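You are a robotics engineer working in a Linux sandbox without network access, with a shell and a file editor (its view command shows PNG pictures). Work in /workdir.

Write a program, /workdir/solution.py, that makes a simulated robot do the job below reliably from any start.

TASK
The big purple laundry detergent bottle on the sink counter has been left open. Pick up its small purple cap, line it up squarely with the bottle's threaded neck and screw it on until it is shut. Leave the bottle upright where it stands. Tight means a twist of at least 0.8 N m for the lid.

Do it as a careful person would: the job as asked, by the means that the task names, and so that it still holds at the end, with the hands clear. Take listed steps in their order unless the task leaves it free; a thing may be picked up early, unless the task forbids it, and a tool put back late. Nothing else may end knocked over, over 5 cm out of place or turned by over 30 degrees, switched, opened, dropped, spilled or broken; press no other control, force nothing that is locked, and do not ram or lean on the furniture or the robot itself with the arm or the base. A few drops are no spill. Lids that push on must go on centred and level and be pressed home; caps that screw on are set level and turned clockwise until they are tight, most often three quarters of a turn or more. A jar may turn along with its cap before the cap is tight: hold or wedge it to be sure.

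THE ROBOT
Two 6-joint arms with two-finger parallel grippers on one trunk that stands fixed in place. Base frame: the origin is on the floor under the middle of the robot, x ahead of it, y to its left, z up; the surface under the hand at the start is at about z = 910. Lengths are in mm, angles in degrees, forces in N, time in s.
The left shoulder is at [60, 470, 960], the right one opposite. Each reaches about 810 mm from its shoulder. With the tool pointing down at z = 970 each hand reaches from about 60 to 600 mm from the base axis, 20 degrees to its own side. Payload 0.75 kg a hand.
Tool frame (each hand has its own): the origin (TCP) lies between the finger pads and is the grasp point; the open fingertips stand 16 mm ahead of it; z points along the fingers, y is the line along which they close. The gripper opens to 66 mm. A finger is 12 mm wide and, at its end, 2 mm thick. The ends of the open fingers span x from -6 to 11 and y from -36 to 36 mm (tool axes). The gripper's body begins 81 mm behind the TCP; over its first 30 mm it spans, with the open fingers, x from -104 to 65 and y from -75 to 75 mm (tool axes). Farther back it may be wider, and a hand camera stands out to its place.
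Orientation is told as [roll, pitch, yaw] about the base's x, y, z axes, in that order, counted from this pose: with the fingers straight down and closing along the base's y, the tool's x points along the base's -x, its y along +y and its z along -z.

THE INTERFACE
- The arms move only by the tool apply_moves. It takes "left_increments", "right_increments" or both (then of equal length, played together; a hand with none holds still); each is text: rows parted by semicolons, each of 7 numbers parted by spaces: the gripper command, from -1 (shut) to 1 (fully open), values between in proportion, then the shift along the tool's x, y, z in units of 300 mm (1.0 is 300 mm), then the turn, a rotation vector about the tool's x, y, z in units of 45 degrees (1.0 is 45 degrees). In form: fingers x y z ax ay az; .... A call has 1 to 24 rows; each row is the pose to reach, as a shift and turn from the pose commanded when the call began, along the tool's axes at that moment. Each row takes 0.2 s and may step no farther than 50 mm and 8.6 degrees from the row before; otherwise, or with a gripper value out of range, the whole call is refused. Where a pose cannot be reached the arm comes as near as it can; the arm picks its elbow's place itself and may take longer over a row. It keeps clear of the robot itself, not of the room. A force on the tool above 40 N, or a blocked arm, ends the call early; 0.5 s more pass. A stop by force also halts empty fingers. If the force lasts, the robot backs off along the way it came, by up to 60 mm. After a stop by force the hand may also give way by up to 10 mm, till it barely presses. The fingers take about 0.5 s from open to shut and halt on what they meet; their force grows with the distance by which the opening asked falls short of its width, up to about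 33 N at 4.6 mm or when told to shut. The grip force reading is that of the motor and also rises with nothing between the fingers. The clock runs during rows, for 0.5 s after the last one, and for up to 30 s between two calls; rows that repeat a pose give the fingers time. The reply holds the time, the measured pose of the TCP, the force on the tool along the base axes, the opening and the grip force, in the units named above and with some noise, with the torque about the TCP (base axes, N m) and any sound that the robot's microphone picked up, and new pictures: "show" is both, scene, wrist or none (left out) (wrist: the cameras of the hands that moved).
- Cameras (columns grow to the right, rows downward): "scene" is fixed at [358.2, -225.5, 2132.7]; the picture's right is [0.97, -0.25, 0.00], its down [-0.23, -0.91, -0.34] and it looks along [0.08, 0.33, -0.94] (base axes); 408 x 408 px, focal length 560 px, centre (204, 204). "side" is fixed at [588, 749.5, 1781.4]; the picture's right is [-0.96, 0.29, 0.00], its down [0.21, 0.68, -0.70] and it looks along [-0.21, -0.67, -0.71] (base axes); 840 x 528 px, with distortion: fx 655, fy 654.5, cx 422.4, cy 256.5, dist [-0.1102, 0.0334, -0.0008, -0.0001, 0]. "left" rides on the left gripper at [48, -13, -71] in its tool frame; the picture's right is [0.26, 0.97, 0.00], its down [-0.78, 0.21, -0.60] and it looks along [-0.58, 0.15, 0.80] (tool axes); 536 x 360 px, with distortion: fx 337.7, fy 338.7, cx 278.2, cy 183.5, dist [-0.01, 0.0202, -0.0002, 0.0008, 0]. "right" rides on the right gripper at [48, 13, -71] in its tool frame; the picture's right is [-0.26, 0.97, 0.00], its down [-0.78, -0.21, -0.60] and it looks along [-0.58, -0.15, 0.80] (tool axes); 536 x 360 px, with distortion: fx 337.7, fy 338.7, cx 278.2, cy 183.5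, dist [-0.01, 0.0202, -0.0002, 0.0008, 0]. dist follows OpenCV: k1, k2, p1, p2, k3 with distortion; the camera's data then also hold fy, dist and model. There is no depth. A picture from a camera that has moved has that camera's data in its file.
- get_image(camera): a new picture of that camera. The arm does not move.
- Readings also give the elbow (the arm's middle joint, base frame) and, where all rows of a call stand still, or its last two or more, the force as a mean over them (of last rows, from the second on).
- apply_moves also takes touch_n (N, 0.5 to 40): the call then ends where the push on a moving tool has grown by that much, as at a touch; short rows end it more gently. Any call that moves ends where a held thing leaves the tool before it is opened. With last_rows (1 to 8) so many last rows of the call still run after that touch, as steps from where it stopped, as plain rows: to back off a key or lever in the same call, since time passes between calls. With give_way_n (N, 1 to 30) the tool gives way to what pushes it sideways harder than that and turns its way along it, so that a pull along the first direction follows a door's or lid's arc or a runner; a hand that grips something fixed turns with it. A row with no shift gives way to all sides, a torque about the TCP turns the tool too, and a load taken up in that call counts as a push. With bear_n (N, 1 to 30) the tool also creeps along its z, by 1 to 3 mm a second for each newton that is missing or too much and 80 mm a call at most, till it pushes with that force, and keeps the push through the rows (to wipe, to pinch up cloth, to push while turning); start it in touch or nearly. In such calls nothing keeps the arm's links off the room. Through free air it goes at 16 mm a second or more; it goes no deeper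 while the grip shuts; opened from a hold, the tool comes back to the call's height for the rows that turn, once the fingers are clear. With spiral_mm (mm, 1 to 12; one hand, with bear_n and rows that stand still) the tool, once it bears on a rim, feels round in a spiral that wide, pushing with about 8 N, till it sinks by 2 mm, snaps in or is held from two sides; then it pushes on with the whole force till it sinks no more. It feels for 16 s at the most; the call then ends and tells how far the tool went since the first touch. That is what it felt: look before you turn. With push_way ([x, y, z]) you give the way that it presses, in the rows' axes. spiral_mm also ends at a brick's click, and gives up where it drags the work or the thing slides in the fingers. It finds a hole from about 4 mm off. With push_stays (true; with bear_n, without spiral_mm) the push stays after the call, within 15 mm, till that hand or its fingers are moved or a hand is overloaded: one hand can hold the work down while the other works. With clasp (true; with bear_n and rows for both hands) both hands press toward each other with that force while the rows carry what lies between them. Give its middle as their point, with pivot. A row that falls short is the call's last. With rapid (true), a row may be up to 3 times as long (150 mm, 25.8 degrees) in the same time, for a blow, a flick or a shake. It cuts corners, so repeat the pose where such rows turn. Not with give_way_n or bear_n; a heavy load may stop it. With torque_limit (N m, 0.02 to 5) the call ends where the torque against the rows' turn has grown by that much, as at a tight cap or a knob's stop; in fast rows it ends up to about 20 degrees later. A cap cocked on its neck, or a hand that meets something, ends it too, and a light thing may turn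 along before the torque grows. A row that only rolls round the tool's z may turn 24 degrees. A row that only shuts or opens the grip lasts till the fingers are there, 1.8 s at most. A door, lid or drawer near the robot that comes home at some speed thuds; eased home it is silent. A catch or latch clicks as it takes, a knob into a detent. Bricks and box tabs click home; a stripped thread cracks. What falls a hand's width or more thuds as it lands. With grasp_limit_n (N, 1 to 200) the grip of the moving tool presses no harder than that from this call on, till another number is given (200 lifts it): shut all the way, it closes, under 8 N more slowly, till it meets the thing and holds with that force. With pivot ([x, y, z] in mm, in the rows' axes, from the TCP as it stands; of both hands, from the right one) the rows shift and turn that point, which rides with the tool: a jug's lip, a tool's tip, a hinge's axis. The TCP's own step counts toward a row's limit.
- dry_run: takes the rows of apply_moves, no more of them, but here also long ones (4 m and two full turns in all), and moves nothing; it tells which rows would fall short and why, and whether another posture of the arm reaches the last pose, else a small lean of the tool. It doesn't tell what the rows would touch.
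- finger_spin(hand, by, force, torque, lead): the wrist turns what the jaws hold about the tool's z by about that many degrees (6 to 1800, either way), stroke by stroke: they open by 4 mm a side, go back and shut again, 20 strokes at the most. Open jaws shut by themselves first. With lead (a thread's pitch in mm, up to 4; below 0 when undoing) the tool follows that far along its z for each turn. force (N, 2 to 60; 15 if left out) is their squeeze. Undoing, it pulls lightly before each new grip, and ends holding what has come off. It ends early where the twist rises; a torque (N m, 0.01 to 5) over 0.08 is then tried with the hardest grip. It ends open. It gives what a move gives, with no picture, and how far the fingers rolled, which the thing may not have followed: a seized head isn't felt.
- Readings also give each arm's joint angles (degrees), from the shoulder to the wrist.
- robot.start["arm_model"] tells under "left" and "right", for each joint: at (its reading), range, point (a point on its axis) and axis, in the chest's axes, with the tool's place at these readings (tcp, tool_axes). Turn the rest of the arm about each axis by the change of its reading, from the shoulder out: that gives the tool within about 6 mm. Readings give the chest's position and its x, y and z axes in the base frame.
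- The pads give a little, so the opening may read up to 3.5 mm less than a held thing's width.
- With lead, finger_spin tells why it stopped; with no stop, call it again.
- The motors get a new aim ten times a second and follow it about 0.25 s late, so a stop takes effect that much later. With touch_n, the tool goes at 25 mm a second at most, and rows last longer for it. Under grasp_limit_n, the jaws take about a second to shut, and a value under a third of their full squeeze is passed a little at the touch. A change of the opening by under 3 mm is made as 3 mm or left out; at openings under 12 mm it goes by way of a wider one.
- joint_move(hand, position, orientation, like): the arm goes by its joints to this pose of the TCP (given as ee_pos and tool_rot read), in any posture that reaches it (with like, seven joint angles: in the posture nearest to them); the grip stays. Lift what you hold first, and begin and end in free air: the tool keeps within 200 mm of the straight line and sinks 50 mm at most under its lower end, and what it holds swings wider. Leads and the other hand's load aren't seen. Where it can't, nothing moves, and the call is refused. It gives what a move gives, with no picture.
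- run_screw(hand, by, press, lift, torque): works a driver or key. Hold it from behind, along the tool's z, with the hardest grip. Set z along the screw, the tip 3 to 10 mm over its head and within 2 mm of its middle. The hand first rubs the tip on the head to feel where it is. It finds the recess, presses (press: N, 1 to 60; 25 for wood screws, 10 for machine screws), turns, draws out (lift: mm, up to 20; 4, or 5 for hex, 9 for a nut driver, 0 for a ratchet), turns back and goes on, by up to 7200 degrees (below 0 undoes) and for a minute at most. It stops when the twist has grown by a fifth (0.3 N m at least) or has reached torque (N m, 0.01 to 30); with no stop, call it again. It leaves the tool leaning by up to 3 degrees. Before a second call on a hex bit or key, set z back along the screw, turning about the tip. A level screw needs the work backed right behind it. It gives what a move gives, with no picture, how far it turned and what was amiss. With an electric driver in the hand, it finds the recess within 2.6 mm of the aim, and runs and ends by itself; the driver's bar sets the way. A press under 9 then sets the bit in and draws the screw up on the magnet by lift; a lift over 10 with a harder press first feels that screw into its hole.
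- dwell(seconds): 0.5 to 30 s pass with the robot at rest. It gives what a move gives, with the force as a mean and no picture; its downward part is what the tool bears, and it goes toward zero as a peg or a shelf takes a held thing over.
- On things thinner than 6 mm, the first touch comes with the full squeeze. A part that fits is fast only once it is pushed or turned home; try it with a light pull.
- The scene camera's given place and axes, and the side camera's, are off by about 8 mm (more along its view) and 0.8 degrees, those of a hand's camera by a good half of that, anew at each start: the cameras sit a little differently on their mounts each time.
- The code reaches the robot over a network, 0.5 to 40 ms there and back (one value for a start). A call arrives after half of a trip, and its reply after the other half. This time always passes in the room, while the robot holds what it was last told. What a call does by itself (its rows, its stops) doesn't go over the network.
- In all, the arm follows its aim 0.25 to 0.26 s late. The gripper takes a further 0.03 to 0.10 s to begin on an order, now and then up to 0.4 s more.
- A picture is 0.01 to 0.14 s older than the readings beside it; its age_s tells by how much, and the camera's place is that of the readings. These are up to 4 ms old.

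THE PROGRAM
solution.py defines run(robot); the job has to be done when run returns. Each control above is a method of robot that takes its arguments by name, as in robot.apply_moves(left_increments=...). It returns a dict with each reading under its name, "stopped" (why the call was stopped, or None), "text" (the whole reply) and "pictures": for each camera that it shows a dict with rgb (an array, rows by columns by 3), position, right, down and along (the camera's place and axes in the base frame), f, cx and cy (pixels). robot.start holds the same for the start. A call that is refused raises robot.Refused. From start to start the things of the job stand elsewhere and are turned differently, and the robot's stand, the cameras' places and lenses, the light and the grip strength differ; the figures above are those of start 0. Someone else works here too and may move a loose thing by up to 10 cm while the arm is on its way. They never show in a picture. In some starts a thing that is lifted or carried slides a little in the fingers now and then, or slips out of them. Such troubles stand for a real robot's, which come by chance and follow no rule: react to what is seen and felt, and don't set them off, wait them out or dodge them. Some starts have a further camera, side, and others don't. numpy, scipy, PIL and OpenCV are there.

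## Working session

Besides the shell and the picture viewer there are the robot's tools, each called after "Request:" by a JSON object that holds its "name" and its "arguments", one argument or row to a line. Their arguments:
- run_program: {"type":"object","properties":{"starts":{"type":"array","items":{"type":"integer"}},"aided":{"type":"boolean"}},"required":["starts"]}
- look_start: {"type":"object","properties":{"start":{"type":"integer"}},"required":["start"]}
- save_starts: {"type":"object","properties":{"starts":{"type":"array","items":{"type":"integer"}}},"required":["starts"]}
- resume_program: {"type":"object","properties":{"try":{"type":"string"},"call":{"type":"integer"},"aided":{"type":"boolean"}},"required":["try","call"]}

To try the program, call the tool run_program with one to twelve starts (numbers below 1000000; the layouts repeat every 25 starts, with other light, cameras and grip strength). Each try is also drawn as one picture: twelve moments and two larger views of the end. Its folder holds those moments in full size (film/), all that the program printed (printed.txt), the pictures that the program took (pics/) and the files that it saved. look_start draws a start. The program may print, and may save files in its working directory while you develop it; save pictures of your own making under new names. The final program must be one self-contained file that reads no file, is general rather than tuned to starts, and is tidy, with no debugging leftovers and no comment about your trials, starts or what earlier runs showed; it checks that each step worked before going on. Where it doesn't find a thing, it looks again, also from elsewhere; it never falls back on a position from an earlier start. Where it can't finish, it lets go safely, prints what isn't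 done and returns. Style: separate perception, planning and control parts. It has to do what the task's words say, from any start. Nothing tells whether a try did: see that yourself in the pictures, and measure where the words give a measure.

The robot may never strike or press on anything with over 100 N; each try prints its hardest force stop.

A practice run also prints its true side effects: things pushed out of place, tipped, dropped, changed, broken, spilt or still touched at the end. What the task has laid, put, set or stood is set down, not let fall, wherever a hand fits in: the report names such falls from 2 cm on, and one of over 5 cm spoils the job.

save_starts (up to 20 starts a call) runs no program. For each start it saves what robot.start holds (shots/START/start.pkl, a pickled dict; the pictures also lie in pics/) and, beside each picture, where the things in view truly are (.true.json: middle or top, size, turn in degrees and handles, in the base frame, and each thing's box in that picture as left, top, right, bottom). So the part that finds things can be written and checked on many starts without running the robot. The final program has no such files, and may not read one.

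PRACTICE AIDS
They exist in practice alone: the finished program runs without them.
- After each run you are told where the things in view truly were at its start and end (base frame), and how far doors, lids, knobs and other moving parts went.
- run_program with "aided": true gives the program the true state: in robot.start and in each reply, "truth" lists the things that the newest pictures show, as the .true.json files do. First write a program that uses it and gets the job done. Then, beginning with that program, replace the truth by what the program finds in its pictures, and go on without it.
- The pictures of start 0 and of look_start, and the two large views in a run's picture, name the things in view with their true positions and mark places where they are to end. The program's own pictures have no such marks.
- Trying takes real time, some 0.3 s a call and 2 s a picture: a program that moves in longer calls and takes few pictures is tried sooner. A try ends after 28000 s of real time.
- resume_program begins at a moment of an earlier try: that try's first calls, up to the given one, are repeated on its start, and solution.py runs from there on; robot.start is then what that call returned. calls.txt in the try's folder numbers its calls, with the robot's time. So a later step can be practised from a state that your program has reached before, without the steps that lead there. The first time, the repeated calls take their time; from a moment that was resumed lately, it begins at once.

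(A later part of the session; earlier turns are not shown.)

View /workdir/dev/m0.png

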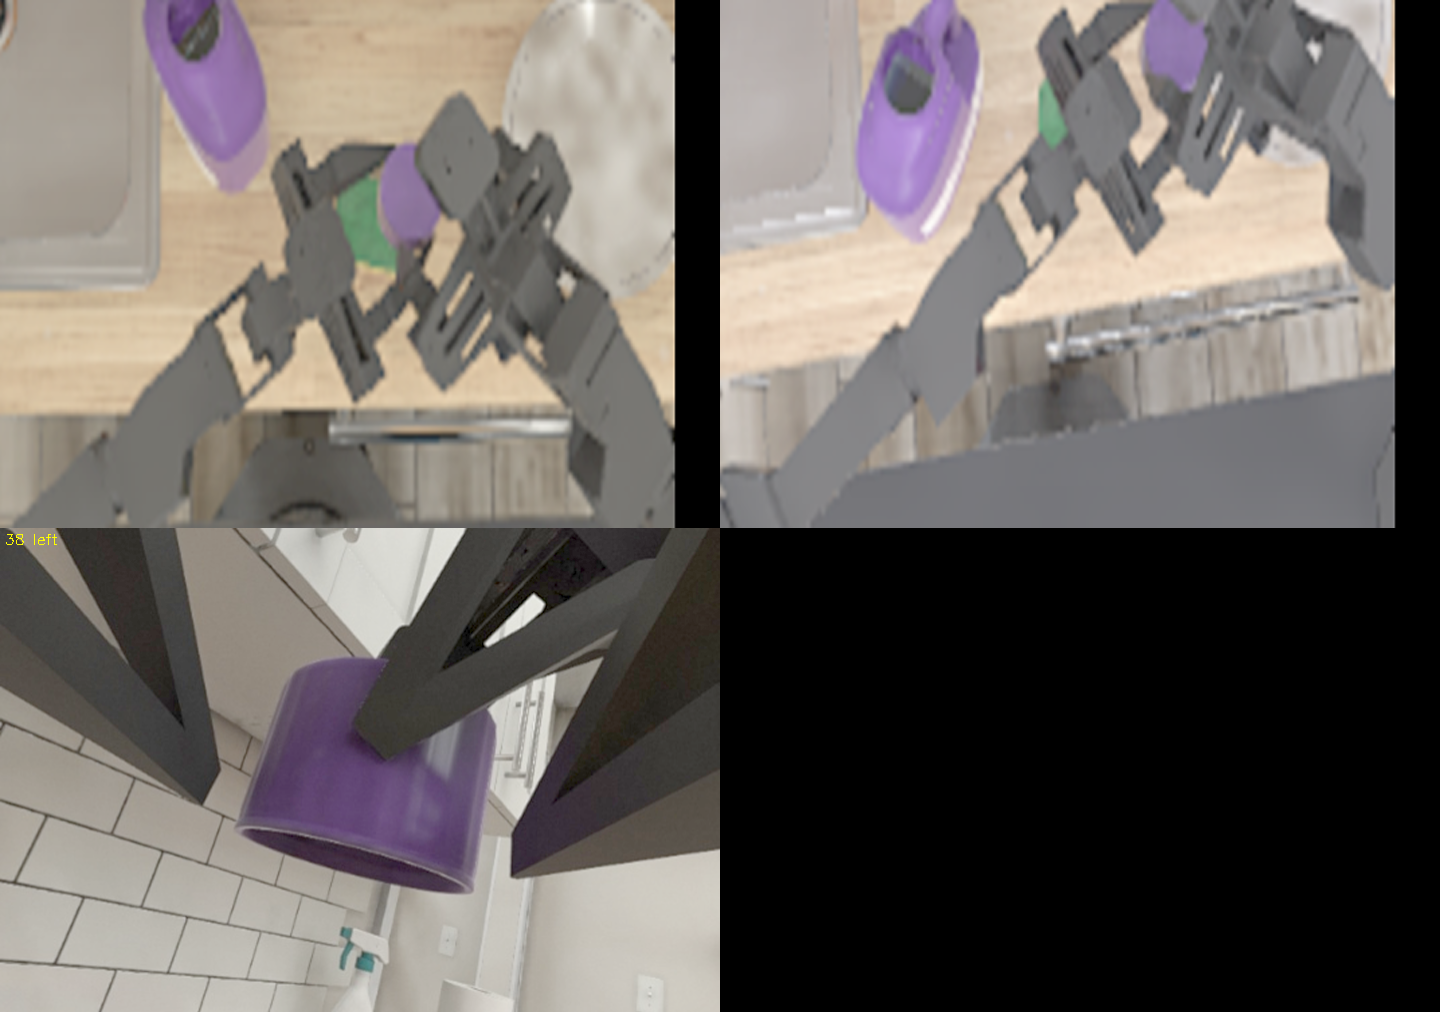

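```bash
cd /workdir; ls; ls dev dev/src runs | head -120; wc -l dev/src/*
```

```text
dev
pics
runs
shots
solution.py
start0
dev:
__pycache__
bt.py
bt2.pkl
bt2.py
build.sh
capfit.py
capfit2.py
clear.py
core.py
exp_handover1.py
fingerfit.py
fingerfit2.py
kin1.pkl
kin1.py
kin2.py
kin3.py
lagfit.py
lib.py
ls.py
m0.png
m1.png
mont.py
mont2.py
o.sh
rec.py
sheet.py
sol.py
spy.py
src
src_v1
strokes.py
t1.py
t2.py
t3.py
t4.py
t_survey.py

dev/src:
1_head.py
2_perception.py
3_planning.py
4_arm.py
5_job.py

runs:
003_start0
004_start1
004_start11
004_start12
004_start13
004_start18
004_start2
004_start3
004_start5
004_start8
004_start9
005_start12
006_start12
007_start11
008_start0
009_start0
010_start0
011_start0
012_start0
013_start0
014_start0
015_start0
016_start0
017_start0
018_start0
019_start0
020_start0
021_start0
022_start0
022_start4
023_start0
024_start0
024_start1
024_start2
024_start3
024_start5
024_start6
024_start7
024_start8
  103 dev/src/1_head.py
  315 dev/src/2_perception.py
  117 dev/src/3_planning.py
  184 dev/src/4_arm.py
  433 dev/src/5_job.py
 1152 total
```

```bash
cd /workdir; cat dev/src/1_head.py dev/src/2_perception.py
```

```text
"""Screw the purple cap onto the open detergent bottle.

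The right hand picks the cap up and passes it to the left hand, which sets it on the neck and turns it
stroke by stroke. The bottle slides easily, so for the tight twist the right hand holds it by its handle;
afterwards the bottle is put back as it stood. Lengths are in mm, angles in degrees.
"""
from dataclasses import dataclass, field

import cv2
import numpy as np
from scipy.ndimage import distance_transform_edt, map_coordinates
from scipy.spatial.transform import Rotation

COUNTER = 910.0
CAP_RADIUS, CAP_HEIGHT = 29.0, 40.0
NECK_RADIUS = 25.9
# Heights over the bottle's foot: the rim that shows, the top of the thread, the top of the seated cap.
RIM_HEIGHT, THREAD_TOP, SEATED_TOP = 252.0, 283.0, 289.0
BOTTLE_RADIUS, HANDLE_OFFSET, HANDLE_HEIGHT, HANDLE_RADIUS = 83.0, 66.5, 165.0, 11.0
# Outlines of round things as (depth under the top, radius).
CAP_RINGS = ((0.0, 27.0), (1.5, 28.6), (CAP_HEIGHT, 28.7))
SEATED_RINGS = CAP_RINGS[:2] + ((30.0, 28.6),)
NECK_RINGS = ((0.0, NECK_RADIUS), (7.0, NECK_RADIUS))
# Oval sections of the body as (height, middle, half length, half width, cut); x runs toward the handle.
BODY_SECTIONS = ((252, 0, 26, 26, 26), (244, 0, 26, 26, 26), (232, -1, 32, 30, 31), (224, -5, 40, 32, 32),
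                 (212, -5, 57, 36, 24), (197, 0, 78, 43, 22), (187, 0, 82, 46, 22), (122, 0, 82, 46, 22),
                 (114, 0, 82, 46, 78), (102, 0, 82.5, 46, 83), (0, 0, 82.5, 46, 83))
HANDLE_LINE = ((28, 213), (52, 208), (64, 198), (HANDLE_OFFSET, 187), (HANDLE_OFFSET, 117))


# ---------------------------------------------------------------------------------------------- geometry

UP = np.array([0.0, 0.0, 1.0])
LEVEL = np.array([1.0, 1.0, 0.0])
FINGERS_DOWN = np.diag([-1.0, 1.0, -1.0])


def norm(v):
    return np.linalg.norm(v, axis=-1)


def unit(v):
    return v / norm(v)[..., None]


def wrap(angle):
    return (angle + 180) % 360 - 180


def turn(vector):
    """Rotation matrix of a rotation vector."""
    return Rotation.from_rotvec(vector, degrees=True).as_matrix()


def turn_vector(matrix):
    return Rotation.from_matrix(matrix).as_rotvec(degrees=True)


def direction(heading):
    return np.array([np.cos(np.radians(heading)), np.sin(np.radians(heading)), 0.0])


def heading_of(v):
    return np.degrees(np.arctan2(v[1], v[0]))


def slant(heading, dip):
    """Tool axes with level jaws, the fingers along heading and dip degrees below the horizon."""
    return turn(UP * heading) @ turn([0.0, dip - 90.0, 0.0]) @ FINGERS_DOWN


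def tilt_onto(a, b):
    """The least turn that takes the unit vector a to b."""
    normal = np.cross(a, b)
    return turn(np.degrees(np.arctan2(norm(normal), a @ b)) * normal / max(norm(normal), 1e-9))


def circle(centre, axis, radius, count=72):
    a = unit(np.cross(axis, [1.0, 0.0, 0.0] if abs(axis[0]) < 0.9 else [0.0, 1.0, 0.0]))
    t = np.linspace(0, 2 * np.pi, count, endpoint=False)[:, None]
    return centre + radius * (np.cos(t) * a + np.sin(t) * np.cross(axis, a))


@dataclass
class Cylinder:
    """A round thing: the middle of its top, its axis, and the share of its outline that was seen."""
    top: np.ndarray
    axis: np.ndarray = field(default_factory=UP.copy)
    seen: float = 0.0


@dataclass
class Bottle:
    """The middle of the bottle's foot, the heading of its handle, and how well its shape was matched."""
    foot: np.ndarray
    yaw: float = 0.0
    match: float = 0.0

    @property
    def handle(self):
        return self.foot + HANDLE_OFFSET * direction(self.yaw) + HANDLE_HEIGHT * UP


# -------------------------------------------------------------------------------------------- perception

class View:
    """A picture with its lens, placed at origin; the rows of axes are right, down and along."""

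    def __init__(self, picture):
        self.rgb = picture["rgb"]
        self.lens = np.array([[picture["f"], 0, picture["cx"]],
                              [0, picture.get("fy", picture["f"]), picture["cy"]], [0, 0, 1.0]])
        self.dist = np.array(picture.get("dist", np.zeros(5)), float)
        self.origin = np.array(picture["position"], float)
        self.axes = Rotation.from_matrix([picture["right"], picture["down"], picture["along"]]).as_matrix()
        r, g, b = cv2.GaussianBlur(self.rgb.astype(np.float32), (0, 0), 0.8).transpose(2, 0, 1)
        self.bright = np.maximum(np.maximum(r, g), b)
        self.foreign = g - 0.5 * b + 0.25 * r
        self.warmth = (np.minimum(r, 1.5 * g) - b - 2 * np.maximum(g - r, 0)) / (r + b + 1)
        self.purple = (b - g > 0.2 * b + 4) & (r - g > 0.06 * b) & (b > 0.85 * r)
        self.dark = (self.bright < 70) & ~self.purple

    def project(self, points):
        c = (np.asarray(points) - self.origin) @ self.axes.T
        n = c[..., :2] / np.maximum(c[..., 2:], 1.0)
        x, y = n[..., 0], n[..., 1]
        k1, k2, p1, p2, k3 = self.dist
        s = np.minimum(x * x + y * y, 1.5)
        radial = 1 + s * (k1 + s * (k2 + s * k3))
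        u = x * radial + 2 * p1 * x * y + p2 * (s + 2 * x * x)
        v = y * radial + p1 * (s + 2 * y * y) + 2 * p2 * x * y
        return np.stack([u, v], -1) * np.diag(self.lens)[:2] + self.lens[:2, 2]

    def rays(self, pixels):
        n = cv2.undistortPoints(np.asarray(pixels, float).reshape(-1, 1, 2), self.lens, self.dist)[:, 0]
        return unit(np.c_[n, np.ones(len(n))] @ self.axes)

    def inside(self, pixels, margin=3):
        return ((pixels >= margin) & (pixels <= np.array(self.rgb.shape[1::-1]) - 1 - margin)).all(-1)


def sample(image, pixels):
    return map_coordinates(image.astype(np.float32, copy=False), [pixels[..., 1], pixels[..., 0]],
                           order=1, mode="nearest")


def find_edges(image, pixels, normals, reach):
    """Place and height of the steepest rise of the image along each normal."""
    steps = np.arange(-reach - 1, reach + 1.01, 0.5)
    values = sample(image, pixels[:, None] + steps[:, None] * normals[:, None])
    rise, steps = values[:, 4:] - values[:, :-4], steps[2:-2]
    peak = rise.max(1, keepdims=True)
    near = abs(steps - steps[rise.argmax(1)][:, None]) <= 3
    weight = np.clip(rise - 0.6 * peak, 0, None) * near + 1e-9
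    return pixels + normals * ((weight * steps).sum(1) / weight.sum(1))[:, None], peak[:, 0]


def robust_step(jacobian, residual, scale, offset, spread):
    """Gauss-Newton step with soft outlier weights and a prior of the given spread."""
    weight = 1 / (1 + (residual / scale) ** 2) ** 2
    prior = 1 / np.asarray(spread, float) ** 2
    hessian = jacobian.T @ (jacobian * weight[:, None]) + np.diag(prior)
    return -np.linalg.solve(hessian, jacobian.T @ (weight * residual) + prior * offset), hessian


def finger_outline(side, gap):
    """Points on the edges of one fingertip (tool frame), and a point a little further along each edge."""
    y = side * gap / 2
    low, high = np.array([7.0, y, 16.4]), np.array([-2.55, y, 16.35])
    edges = [(low, high, np.linspace(0.3, 0.7, 8)),
             (low + [0.6, side, 0], np.array([13.6, y + side * 14.4, -14.0]), np.linspace(0.1, 0.8, 12)),
             (high, np.array([-7.5, y, -14.0]), np.linspace(0.1, 0.8, 12))]
    return [np.vstack([a + (t[:, None] + d) * (b - a) for a, b, t in edges]) for d in (0.0, 0.01)]


def fit_mount(view, origin, axes, gap):
    """True place and axes of a hand camera in the tool frame, from the outlines of the open fingers."""
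    outlines = [finger_outline(side, gap) for side in (-1, 1)]
    points, ahead = (np.vstack(part) for part in zip(*outlines))
    middles = np.c_[np.full(len(points), 3.0), np.sign(points[:, 1]) * gap / 2, np.zeros(len(points))]

    def edges_at(x):
        view.origin, view.axes = origin + x[:3], axes @ turn(x[3:]).T
        pixels = view.project(points)
        normals = unit(view.project(ahead) - pixels)[:, ::-1] * [1, -1]
        return pixels, normals * np.sign(((pixels - view.project(middles)) * normals).sum(1))[:, None]

    soft = np.minimum(cv2.GaussianBlur(view.bright, (0, 0), 2), 130)
    normals = edges_at(np.zeros(6))[1]
    shifts = np.mgrid[-14:15:1.5, -12:13:1.5, -14:15:1.5].reshape(3, -1).T
    pixels = view.project(points - shifts[:, None])
    contrast = (sample(soft, pixels + 4 * normals) - sample(soft, pixels - 4 * normals)).mean(1)
    x = np.r_[shifts[contrast.argmax()], 0.0, 0.0, 0.0]
    for reach in (8, 8, 6, 4, 4, 3, 3):
        pixels, normals = edges_at(x)
        found, rise = find_edges(view.bright, pixels, normals, reach)
        residual = ((pixels - found) * normals).sum(1)
        jacobian = np.array([((edges_at(x + d)[0] - pixels) * normals).sum(1) / 0.01 for d in np.eye(6) * 0.01]).T
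        use = (rise > 10) & view.inside(found)
        x = x + robust_step(jacobian[use], residual[use], reach / 2, x, [4] * 3 + [0.15] * 3)[0]
    edges_at(x)
    return view.origin, view.axes, np.mean(use & (abs(residual) < 1.5))


def level_correction(view, spread=3.0):
    """Turn that brings the room's straight edges in the picture onto the base axes, and its covariance."""
    found = cv2.createLineSegmentDetector().detect(cv2.cvtColor(view.rgb, cv2.COLOR_RGB2GRAY))[0]
    ends = np.zeros((0, 2, 2)) if found is None else found.reshape(-1, 2, 2)
    near = cv2.dilate((view.purple | (cv2.medianBlur(view.rgb.max(2), 9) < 60)).astype(np.uint8), np.ones((7, 7)))
    length = norm(ends[:, 0] - ends[:, 1])
    keep = (length > 14) & (sample(near, ends.mean(1)) < 0.5)
    if keep.sum() < 4:
        return np.zeros(3), np.eye(3) * spread ** 2
    a, b, length = view.rays(ends[keep, 0]), view.rays(ends[keep, 1]), length[keep]
    planes, middles, rows = unit(np.cross(a, b)), unit(a + b), np.arange(len(a))
    trust = np.sqrt(np.minimum(length, 60) ** 1.5 / 300) / 0.5
    x = np.zeros(3)
    for scale in (6, 4, 3, 2, 1.5, 1, 1, 0.8, 0.8, 0.8):
        normals = planes @ turn(x).T
        lever = np.sqrt(np.clip(1 - (middles @ turn(x).T) ** 2, 0.05, 1))
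        axis = abs(normals / lever).argmin(1)
        gain = trust / lever[rows, axis]
        step, hessian = robust_step(np.cross(normals, np.eye(3)[axis]) * gain[:, None],
                                    np.degrees(normals[rows, axis]) * gain, scale * trust, x, [spread] * 3)
        x = x + step
    return x, np.linalg.inv(hessian)


def ring_points(top, axis, rings):
    return np.vstack([circle(top - depth * axis, axis, radius) for depth, radius in rings])


def outline_of(corners, rings, count=120):
    """Weights that turn a round thing's projected corners into even points on its outline, and the normals.

    The lower edge belongs to the outline only for the loose cap.
    """
    a = cv2.convexHull(corners.astype(np.float32), returnPoints=False)[:, 0]
    b = np.roll(a, -1)
    if rings is not CAP_RINGS:
        keep = np.minimum(a, b) < len(corners) - len(corners) // len(rings)
        a, b = a[keep], b[keep]
    length = norm(corners[b] - corners[a])
    along = np.linspace(0, length.sum(), count + 2)[1:-1]
    edge = np.searchsorted(np.cumsum(length), along)
    share = (np.cumsum(length)[edge] - along) / length[edge]
    weights = np.zeros((count, len(corners)))
    weights[np.arange(count), a[edge]], weights[np.arange(count), b[edge]] = share, 1 - share
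    normals = unit(corners[b[edge]] - corners[a[edge]])[:, ::-1] * [1, -1]
    outward = np.sign(((weights @ corners - corners.mean(0)) * normals).sum(1))
    return weights, normals * outward[:, None]


def search_cylinder(view, guess, rings, span):
    """The place within span of the guess where the outline best parts purple from the rest."""
    corners = view.project(ring_points(guess.top, guess.axis, rings))
    weights, normals = outline_of(corners, rings, 60)
    middle, distance = view.project(guess.top), norm(guess.top - view.origin)
    per_mm = view.lens[0, 0] / distance
    steps = np.arange(-span, span + 0.1, 1.5) * per_mm
    shifts = np.stack(np.meshgrid(steps, steps), -1).reshape(-1, 2)
    band = max(1.5, 1.8 * per_mm) * normals
    best = -np.inf, guess.top
    for farther in np.linspace(-1, 1, 7) * min(span, 0.25 * distance):
        pixels = middle + (weights @ corners - middle) * distance / (distance + farther) + shifts[:, None]
        contrast = (sample(view.purple, pixels - band) - sample(view.purple, pixels + band)) * view.inside(pixels)
        score = contrast.mean(1) - 0.05 * np.hypot(norm(shifts) / per_mm, farther) / span
        if score.max() > best[0]:
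            best = score.max(), view.origin + (distance + farther) * view.rays(middle + shifts[score.argmax()])[0]
    return Cylinder(best[1], guess.axis)


def fit_cylinder(view, guess, rings, tilt_spread=0.01, spread=20.0):
    """Fit a purple round thing's outline to the picture's edges, from a close guess."""
    def corners_at(x):
        return view.project(ring_points(guess.top + x[:3], unit(guess.axis + np.r_[np.radians(x[3:]), 0]), rings))

    x = np.zeros(5)
    per_mm = view.lens[0, 0] / norm(guess.top - view.origin)
    for reach in np.geomspace(max(3 * per_mm, 3), 3, 6).tolist() + [3, 3]:
        weights, normals = outline_of(corners_at(x), rings)
        pixels = weights @ corners_at(x)
        found, rise = find_edges(view.foreign, pixels, normals, reach)
        within = np.maximum(*(sample(view.purple, found - depth * normals) for depth in (3, 2.5 * per_mm)))
        use = view.inside(found, 4) & (rise > 12) & (within > 0.5) & (sample(view.purple, found + 4 * normals) < 0.5)
        if use.sum() < 10:
            return Cylinder(guess.top, guess.axis)
        residual = ((pixels - found) * normals).sum(1)[use]
        jacobian = np.array([((weights @ corners_at(x + d) - pixels) * normals).sum(1)[use] / 0.01
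                             for d in np.eye(5) * 0.01]).T
        x = x + robust_step(jacobian, residual, reach / 2, x, [spread] * 3 + [tilt_spread] * 2)[0]
    return Cylinder(guess.top + x[:3], unit(guess.axis + np.r_[np.radians(x[3:]), 0]),
                    np.sum(abs(residual) < 1.5) / len(pixels))


def locate_cylinder(view, guess, rings, span, tilt_spread=0.01):
    if (guess.top - view.origin) @ view.axes[2] < 40:
        return Cylinder(guess.top, guess.axis)
    return fit_cylinder(view, search_cylinder(view, guess, rings, span), rings, tilt_spread)


def bottle_parts():
    """The bottle as convex clouds of points; the last one is the seated cap."""
    t = np.linspace(0, 2 * np.pi, 24, endpoint=False)
    body = [np.c_[np.minimum(middle + length * np.cos(t), cut), width * np.sin(t), np.full(24, height)]
            for height, middle, length, width, cut in BODY_SECTIONS]
    ball = np.vstack([circle(np.zeros(3), axis, HANDLE_RADIUS, 8) for axis in np.eye(3)])
    handle = [ball + [x, 0, z] for x, z in HANDLE_LINE]
    cap = [circle(UP * (SEATED_TOP - depth), UP, CAP_RADIUS, 24) for depth in (0, CAP_HEIGHT)]
    return np.array([np.vstack(pair) for chain in (body, handle, cap) for pair in zip(chain, chain[1:])])


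BOTTLE_PARTS = bottle_parts()


def silhouette(view, foot, yaw, capped=False):
    parts = (BOTTLE_PARTS if capped else BOTTLE_PARTS[:-1]) @ turn(UP * yaw).T + foot
    mask = np.zeros(view.purple.shape, np.uint8)
    for pixels in np.round(np.clip(view.project(parts), -2000, 2000) * 8).astype(np.int32):
        cv2.fillConvexPoly(mask, cv2.convexHull(pixels), 1, cv2.LINE_8, 3)
    return mask


def climb(score, x, steps):
    """Walk uphill by the given steps, either way; gives the score and the place."""
    best, better = score(x), True
    while better:
        better = False
        for step in np.vstack([steps, -steps]):
            value = score(x + step)
            if value > best:
                best, x, better = value, x + step, True
    return best, x


def fit_bottle(views, foot, yaws, capped=False):
    """The yaw whose silhouette best covers the purple in all views, and the place seen in the first.

    Each view may see the bottle at a place of its own. What the dark arms hide counts for nothing.
    """
    scores, feet = np.zeros((len(views), len(yaws))), np.zeros((len(views), len(yaws), 3))
    for k, view in enumerate(views):
        weight = np.where(view.purple, 1.0, np.where(view.dark, 0.0, -0.6)).astype(np.float32)
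        ahead = heading_of(foot - view.origin)
        steps = np.array([direction(ahead + 90), 2 * direction(ahead), UP])
        steps = steps[:2] if view.origin[2] > COUNTER + 600 else steps
        area, x = max(1, silhouette(view, foot, 0.0, capped).sum()), foot
        for i, yaw in enumerate(yaws):
            for size in (8, 4, 2, 1) if i == 0 else (2, 1):
                scores[k, i], x = climb(lambda p: weight[silhouette(view, p, yaw, capped) > 0].sum() / area,
                                        x, size * steps)
            feet[k, i] = x
    best = scores.sum(0).argmax()
    covered = silhouette(views[0], feet[0, best], yaws[best], capped) > 0
    match = (covered & views[0].purple).sum() / max(1, (covered & ~views[0].dark).sum())
    return Bottle(feet[0, best], wrap(yaws[best]), match)


def purple_patches(view, mask, height):
    """Area and place of each patch of the mask if it lay at that height, the largest first."""
    mask = cv2.morphologyEx(mask.astype(np.uint8), cv2.MORPH_OPEN, np.ones((3, 3)))
    stats, middles = cv2.connectedComponentsWithStats(mask)[2:]
    patches = []
    for area, middle in zip(stats[1:, cv2.CC_STAT_AREA], middles[1:]):
        ray = view.rays(middle)[0]
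        if ray[2] < -0.1:
            distance = (height - view.origin[2]) / ray[2]
            patches.append((area * (distance / view.lens[0, 0]) ** 2, view.origin + distance * ray))
    return sorted(patches, key=lambda patch: -patch[0])


def find_bottle(view):
    """The open bottle anywhere in the picture, or None."""
    patches = purple_patches(view, view.purple, COUNTER + 150)
    if not patches or patches[0][0] < 4000:
        return None
    bottle = fit_bottle([view], patches[0][1] - 150 * UP, np.arange(0, 360, 15))
    return bottle if bottle.match > 0.4 else None


def find_cap(view, bottle, guesses=()):
    """The cap standing on the counter, anywhere in the picture or near one of the guesses, or None."""
    taken = cv2.dilate(silhouette(view, bottle.foot, bottle.yaw), np.ones((5, 5))) > 0
    places = [place + UP * CAP_HEIGHT / 2 for mask in (view.purple, view.purple & ~taken)
              for area, place in purple_patches(view, mask, COUNTER + CAP_HEIGHT / 2) if 900 < area < 7000]
    best = Cylinder(np.zeros(3))
    for place in [*guesses, *places[:6]]:
        cap = locate_cylinder(view, Cylinder(place), CAP_RINGS, 25)
        if cap.seen > best.seen:
            best = cap
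        if best.seen > 0.7:
            break
    if best.seen < 0.35:
        return None
    sight = best.top - view.origin
    if norm(sight) > 400:
        best.top = view.origin + sight * (COUNTER + CAP_HEIGHT - view.origin[2]) / sight[2]
    return best


def clutter_around(view, bottle):
    """Points on the counter round the bottle where something other than bare wood is seen.

    What the bottle or a white cupboard hides is taken to be like the nearest point in sight.
    """
    points = bottle.foot + np.stack(np.meshgrid(*[np.arange(-240.0, 241, 5)] * 2, [0.0]), -1)[:, :, 0]
    pixels = view.project(points)
    taken = cv2.dilate(silhouette(view, bottle.foot, bottle.yaw) | view.purple, np.ones((9, 9)))
    hidden = (sample(taken, pixels) > 0) | ~view.inside(pixels)
    if hidden.all():
        return np.zeros((0, 3))
    warmth, bright = sample(view.warmth, pixels), sample(view.bright, pixels)
    bare = warmth >= 0.6 * np.percentile(warmth[~hidden], 75)
    hidden |= ~bare & (bright > 0.95 * np.median(bright[bare]))
    nearest = distance_transform_edt(hidden, return_distances=False, return_indices=True)
    return points[~bare[tuple(nearest)]]
```

```bash
cd /workdir; cat dev/src/3_planning.py dev/src/4_arm.py
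```

```text
# ---------------------------------------------------------------------------------------------- planning

class Linkage:
    """Kinematics of one arm. A planar arm keeps its forearm unrolled, so its hand heads away from the shoulder."""
    ELBOW, ROLL, LEAST_BEND = 2, 3, 21.0

    def __init__(self, start, hand, planar):
        model, chest = start["arm_model"][hand], np.array(start["chest position"])
        self.joints = [i for i, axis in enumerate(model["axis"]) if np.any(axis)]
        self.planar = planar
        self.zero = np.array(model["at"])[self.joints]
        self.points = np.array(model["point"])[self.joints] + chest
        self.axes = unit(np.array(model["axis"])[self.joints])
        self.tcp = np.array(model["tcp"]) + chest
        self.tool = Rotation.from_matrix(np.transpose(model["tool_axes"])).as_matrix()
        self.shoulder = self.points[1]
        self.hand = norm(self.tcp - self.points[4])
        length = norm(self.points[2] - self.points[1]) + norm(self.points[4] - self.points[2])
        self.reach = length * np.cos(np.radians(self.LEAST_BEND / 2))

    def forward(self, angles):
        """The tool's position and axes, and their rates per degree of each joint."""
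        rotation, shift, axes, points = np.eye(3), np.zeros(3), [], []
        for axis, point, step in zip(self.axes, self.points, turn(self.axes * (angles - self.zero)[:, None])):
            axes.append(rotation @ axis)
            points.append(rotation @ point + shift)
            rotation, shift = rotation @ step, shift + rotation @ (point - step @ point)
        position = rotation @ self.tcp + shift
        rates = np.c_[np.radians(np.cross(axes, position - np.array(points))), axes].T
        return position, rotation @ self.tool, rates

    def inverse(self, position, axes, seed, offsets=0.0, exact=False):
        """Joint readings near the seed that give this pose when the joints are off by offsets."""
        angles = np.array(seed, float)
        for _ in range(30):
            p, r, rates = self.forward(angles + offsets)
            miss = np.r_[position - p, turn_vector(axes @ r.T)]
            if self.planar and not exact:
                angles[self.ROLL], rates[:, self.ROLL], rates[5], miss[5] = 0, 0, 0, 0
            step = np.linalg.solve(rates.T @ rates + 0.01 * np.eye(6), rates.T @ miss)
            if not exact and angles[self.ELBOW] + step[self.ELBOW] < self.LEAST_BEND:
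                bend = self.LEAST_BEND - angles[self.ELBOW]
                miss, rates[:, self.ELBOW] = miss - bend * rates[:, self.ELBOW], 0
                rates[3:], miss[3:] = 10 * rates[3:], 10 * miss[3:]
                step = np.linalg.solve(rates.T @ rates + 0.01 * np.eye(6), rates.T @ miss)
                step[self.ELBOW] = bend
            angles += step / max(1, abs(step).max() / 10)
            if abs(step).max() < 0.005:
                break
        return angles

    def heading(self, point):
        return heading_of(point - self.shoulder)

    def distance(self, point):
        return norm((point - self.shoulder) * LEVEL)

    def slack(self, position, axes):
        """How far the wrist is from the end of its reach."""
        return self.reach - norm(position - self.hand * axes[:, 2] - self.shoulder)

    def facing(self, point, dip, back=0.0):
        """The pose that heads from the shoulder to the point and stays back short of it."""
        return point - back * direction(self.heading(point)), slant(self.heading(point), dip)


def rest_pose(links, swing=0.0):
    """Over the counter's front, clear of everything and facing the wall."""
    position = links.shoulder * [0, 0.85, 0] + [400.0, 0.0, COUNTER + 320]
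    return position, slant(links.heading(position) + swing, 35)


def watch_pose(links, foot):
    """From here the right hand's camera has the whole bottle between and under the fingers."""
    aside = 30 * direction(links.heading(foot) + 90)
    return links.facing(foot + aside + UP * 215, 44, 260)


def picking_dip(links, top):
    """The steepest that the hand can come down on the cap, which leaves the most room for the other hand."""
    return next((dip for dip in range(56, 30, -1) if links.slack(*links.facing(top, dip)) > 12), 30)


def screwing_dip(links, foot):
    """The farther the bottle, the flatter the hand has to lie."""
    return np.interp(links.distance(foot), [500, 670], [28, 15])


def widest_swing(links, position, dip):
    """How far the hand can swing to either side about the cap."""
    heading = links.heading(position)
    return next((s for s in range(35, 15, -1) if links.slack(position, slant(heading + s, dip)) > 8), 15)


def holding_dip(links, handle):
    """Hand and forearm nearly in line are stiffest against a sideways push."""
    return np.interp(links.distance(handle), [620, 760], [10, 0])


def turning_shift(links, foot, clutter, farthest=45):
    """The short shift after which the bottle turns freely and its handle comes within the arm's reach.

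    The clutter is given relative to the foot.
    """
    clutter = clutter[norm(clutter * LEVEL) < BOTTLE_RADIUS + 15 + farthest] * LEVEL
    shifts = np.stack(np.meshgrid(*[np.arange(-farthest, farthest + 1, 3.0)] * 2, [0.0]), -1).reshape(-1, 3)
    shifts = shifts[norm(shifts) <= farthest]
    touched = np.clip(BOTTLE_RADIUS + 15 - norm(clutter - shifts[:, None]), 0, None).sum(1)
    beyond = np.clip(links.distance(foot + shifts) - HANDLE_OFFSET - 765, 0, None)
    return shifts[np.argmin(np.sqrt(touched) + 0.2 * beyond ** 2 + 0.1 * norm(shifts))]


def handle_angle(links, bottle):
    """How far the bottle has to turn clockwise for its handle to face the arm."""
    return wrap(bottle.yaw - links.heading(bottle.foot) - 180)


# ----------------------------------------------------------------------------------------------- control

class Trouble(Exception):
    """A step did not work."""


def nominal_mount(picture, position, axes):
    """A hand camera's given place and axes in the tool frame."""
    view = View(picture)
    return axes.T @ (view.origin - position), view.axes @ axes


class Arm:
    """One arm, driven by its joints.

    The joints truly stand a little off their readings; these offsets are learnt from the room's straight edges
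    in the hand's pictures. They also stick short of their command; that lag is learnt for either way.
    """
    DEAD_BAND = np.array([0.04, 0.05, 0.07, 0.2, 0.12, 0.2])

    def __init__(self, robot, readings, hand, planar=False):
        self.robot, self.readings, self.hand = robot, readings, hand
        self.links = Linkage(robot.start, hand, planar)
        self.mount = nominal_mount(robot.start["pictures"][hand], *self.read_pose())
        self.offsets, self.doubt = np.zeros(9), np.diag([1.5] * 6 + [0.5] * 3) ** 2
        self.lag = np.array([[-0.1, -1.8, -0.7, -0.3, -0.6, -0.2], [0.1, 0.45, 0.4, 0.3, 0.2, 0.2]])
        self.rising = np.ones(6, int)
        self.grip, self.held = 1.0, Cylinder(np.zeros(3))
        self.goal = self.aim = self.angles()

    def reading(self, name):
        return np.array(self.readings[f"{self.hand}_{name}"], float)

    def read_pose(self):
        axes = Rotation.from_euler("xyz", self.reading("tool_rot"), degrees=True).as_matrix() @ FINGERS_DOWN
        return self.reading("ee_pos"), axes

    def angles(self):
        """The joint angles, refined by the finer reading of the tool's pose."""
        return self.links.inverse(*self.read_pose(), self.reading("joint angles")[self.links.joints], exact=True)

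    def pose(self, angles=None):
        """Where the tool truly is, or would be at these joint readings."""
        position, axes, _ = self.links.forward((self.angles() if angles is None else angles) + self.offsets[:6])
        return position, axes @ turn(self.offsets[6:])

    def gap(self):
        return float(self.reading("finger_gap"))

    def holds_cap(self):
        return self.grip < 0 and 2 * CAP_RADIUS - 8 < self.gap() < 2 * CAP_RADIUS + 2

    def note_cap(self, cap):
        """Remember how the cap sits in the hand."""
        position, axes = self.pose()
        self.held = Cylinder(axes.T @ (cap.top - position), axes.T @ cap.axis)

    def cap(self):
        """Where the cap in the hand is now."""
        position, axes = self.pose()
        return Cylinder(position + axes @ self.held.top, axes @ self.held.axis)

    def sync(self):
        """Make the present pose the commanded one."""
        self.goal = self.aim = self.angles()
        try:
            self.readings.update(self.robot.joint_move(hand=self.hand, position=self.reading("ee_pos").tolist(),
                                                       orientation=self.reading("tool_rot").tolist()))
        except self.robot.Refused:
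            pass

    def command(self, aims, **options):
        """Send joint commands as rows; tells whether they all ran."""
        rows = []
        for a, b in zip([self.aim, *aims], aims):
            (p, r, _), (q, s, _) = self.links.forward(a), self.links.forward(b)
            count = 1 + int(max(norm(q - p) / 40, norm(turn_vector(s @ r.T)) / 7))
            rows += [a + (b - a) * k / count for k in range(1, count + 1)]
        for first in range(0, len(rows), 24):
            origin, axes, _ = self.links.forward(self.aim)
            part = rows[first:first + 24]
            numbers = [[self.grip, *((p - origin) @ axes / 300), *(turn_vector(axes.T @ r) / 45)]
                       for p, r, _ in map(self.links.forward, part)]
            text = "; ".join(" ".join(f"{v:.5f}" for v in row) for row in numbers)
            reply = self.robot.apply_moves(**{self.hand + "_increments": text}, **options)
            self.readings.update(reply)
            self.aim = part[-1]
            if reply["stopped"]:
                self.goal = self.aim = self.angles()
                return False
            if "out of reach" in reply["text"]:
                self.sync()
                return False
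        return True

    def _lag_scale(self, angles):
        """The shoulder sticks the more, the farther out the wrist is."""
        position, axes, _ = self.links.forward(angles)
        return np.array([1, self.links.distance(position - self.links.hand * axes[:, 2]) / 450, 1, 1, 1, 1])

    def drive(self, path, loaded=False, hold=2):
        """Run through joint readings. Unless the hand is loaded, learn the lags from where the joints stop."""
        last = self.goal if loaded else self.angles()
        aims, asked, each = [], np.zeros(6, bool), np.arange(6)
        for angles in path:
            moved = abs(angles - last) > self.DEAD_BAND
            self.rising = np.where(moved, angles > last, self.rising)
            last, asked = np.where(moved, angles, last), asked | moved
            aims.append(np.where(asked, angles + self.lag[self.rising, each] * self._lag_scale(angles), self.aim))
        self.goal = path[-1]
        if not self.command(aims + aims[-1:] * hold):
            return False
        if not loaded:
            lag = np.clip((self.aim - self.angles()) / self._lag_scale(self.goal), -3.5, 3.5)
            self.lag[self.rising, each] += 0.5 * asked * (lag - self.lag[self.rising, each])
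        return True

    def follow(self, poses, **options):
        path = [self.goal]
        for position, axes in poses:
            path.append(self.links.inverse(position, axes @ turn(self.offsets[6:]).T, path[-1], self.offsets[:6]))
        return self.drive(path[1:], **options)

    def move(self, position, axes=None, step=22.0, **options):
        """Go in a straight line, by step a row."""
        start, start_axes = self.pose(self.goal)
        change = np.zeros(3) if axes is None else turn_vector(axes @ start_axes.T)
        count = 1 + int(max(norm(position - start) / step, norm(change) / 5))
        return self.follow([(start + (position - start) * s, turn(change * s) @ start_axes)
                            for s in np.arange(1, count + 1) / count], **options)

    def go(self, position, axes=None, step=22.0, within=1.5):
        """Move through free air and close in on the pose; its height may be twice as far off as the rest."""
        for _ in range(3):
            if self.move(position, axes, step):
                break
        for _ in range(5):
            if norm((self.pose(self.goal)[0] - self.pose()[0]) * [1, 1, 0.5]) < within:
                break
            self.drive([self.goal])
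        if norm(position - self.pose()[0]) > 2 * within + 15:
            raise Trouble(f"the {self.hand} hand did not get to its place")

    def relax(self):
        """Stop pushing: ask for the pose that the hand is in."""
        self.goal = self.angles()
        self.command([self.goal + self.lag.mean(0) * self._lag_scale(self.goal)] * 2)

    def set_grip(self, grip):
        self.grip = grip
        for _ in range(2):
            if self.command([self.aim]):
                break

    def _picture(self):
        self.command([self.aim], show="wrist")
        return View(self.readings["pictures"][self.hand])

    def _place(self, view):
        position, axes = self.pose()
        view.origin, view.axes = position + axes @ self.mount[0], self.mount[1] @ axes.T
        return view

    def look(self):
        """A picture from the hand's camera; the room's edges in it refine the joint offsets."""
        view = self._place(self._picture())
        correction, noise = level_correction(view)
        _, axes, rates = self.links.forward(self.angles() + self.offsets[:6])
        rates = np.c_[rates[3:], axes]
        self.doubt = self.doubt + np.eye(9) * 0.05 ** 2
        inverse = np.linalg.inv(rates @ self.doubt @ rates.T + noise)
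        if np.trace(noise) < 1 and correction @ inverse @ correction < 40:
            gain = self.doubt @ rates.T @ inverse
            self.offsets, self.doubt = self.offsets + gain @ correction, self.doubt - gain @ rates @ self.doubt
        return self._place(view)

    def calibrate(self):
        """Find how the camera sits on the hand; tells whether the fingers showed well enough."""
        *mount, seen = fit_mount(self._picture(), *self.mount, self.gap())
        if seen > 0.6:
            self.mount = mount
        return seen > 0.6
```

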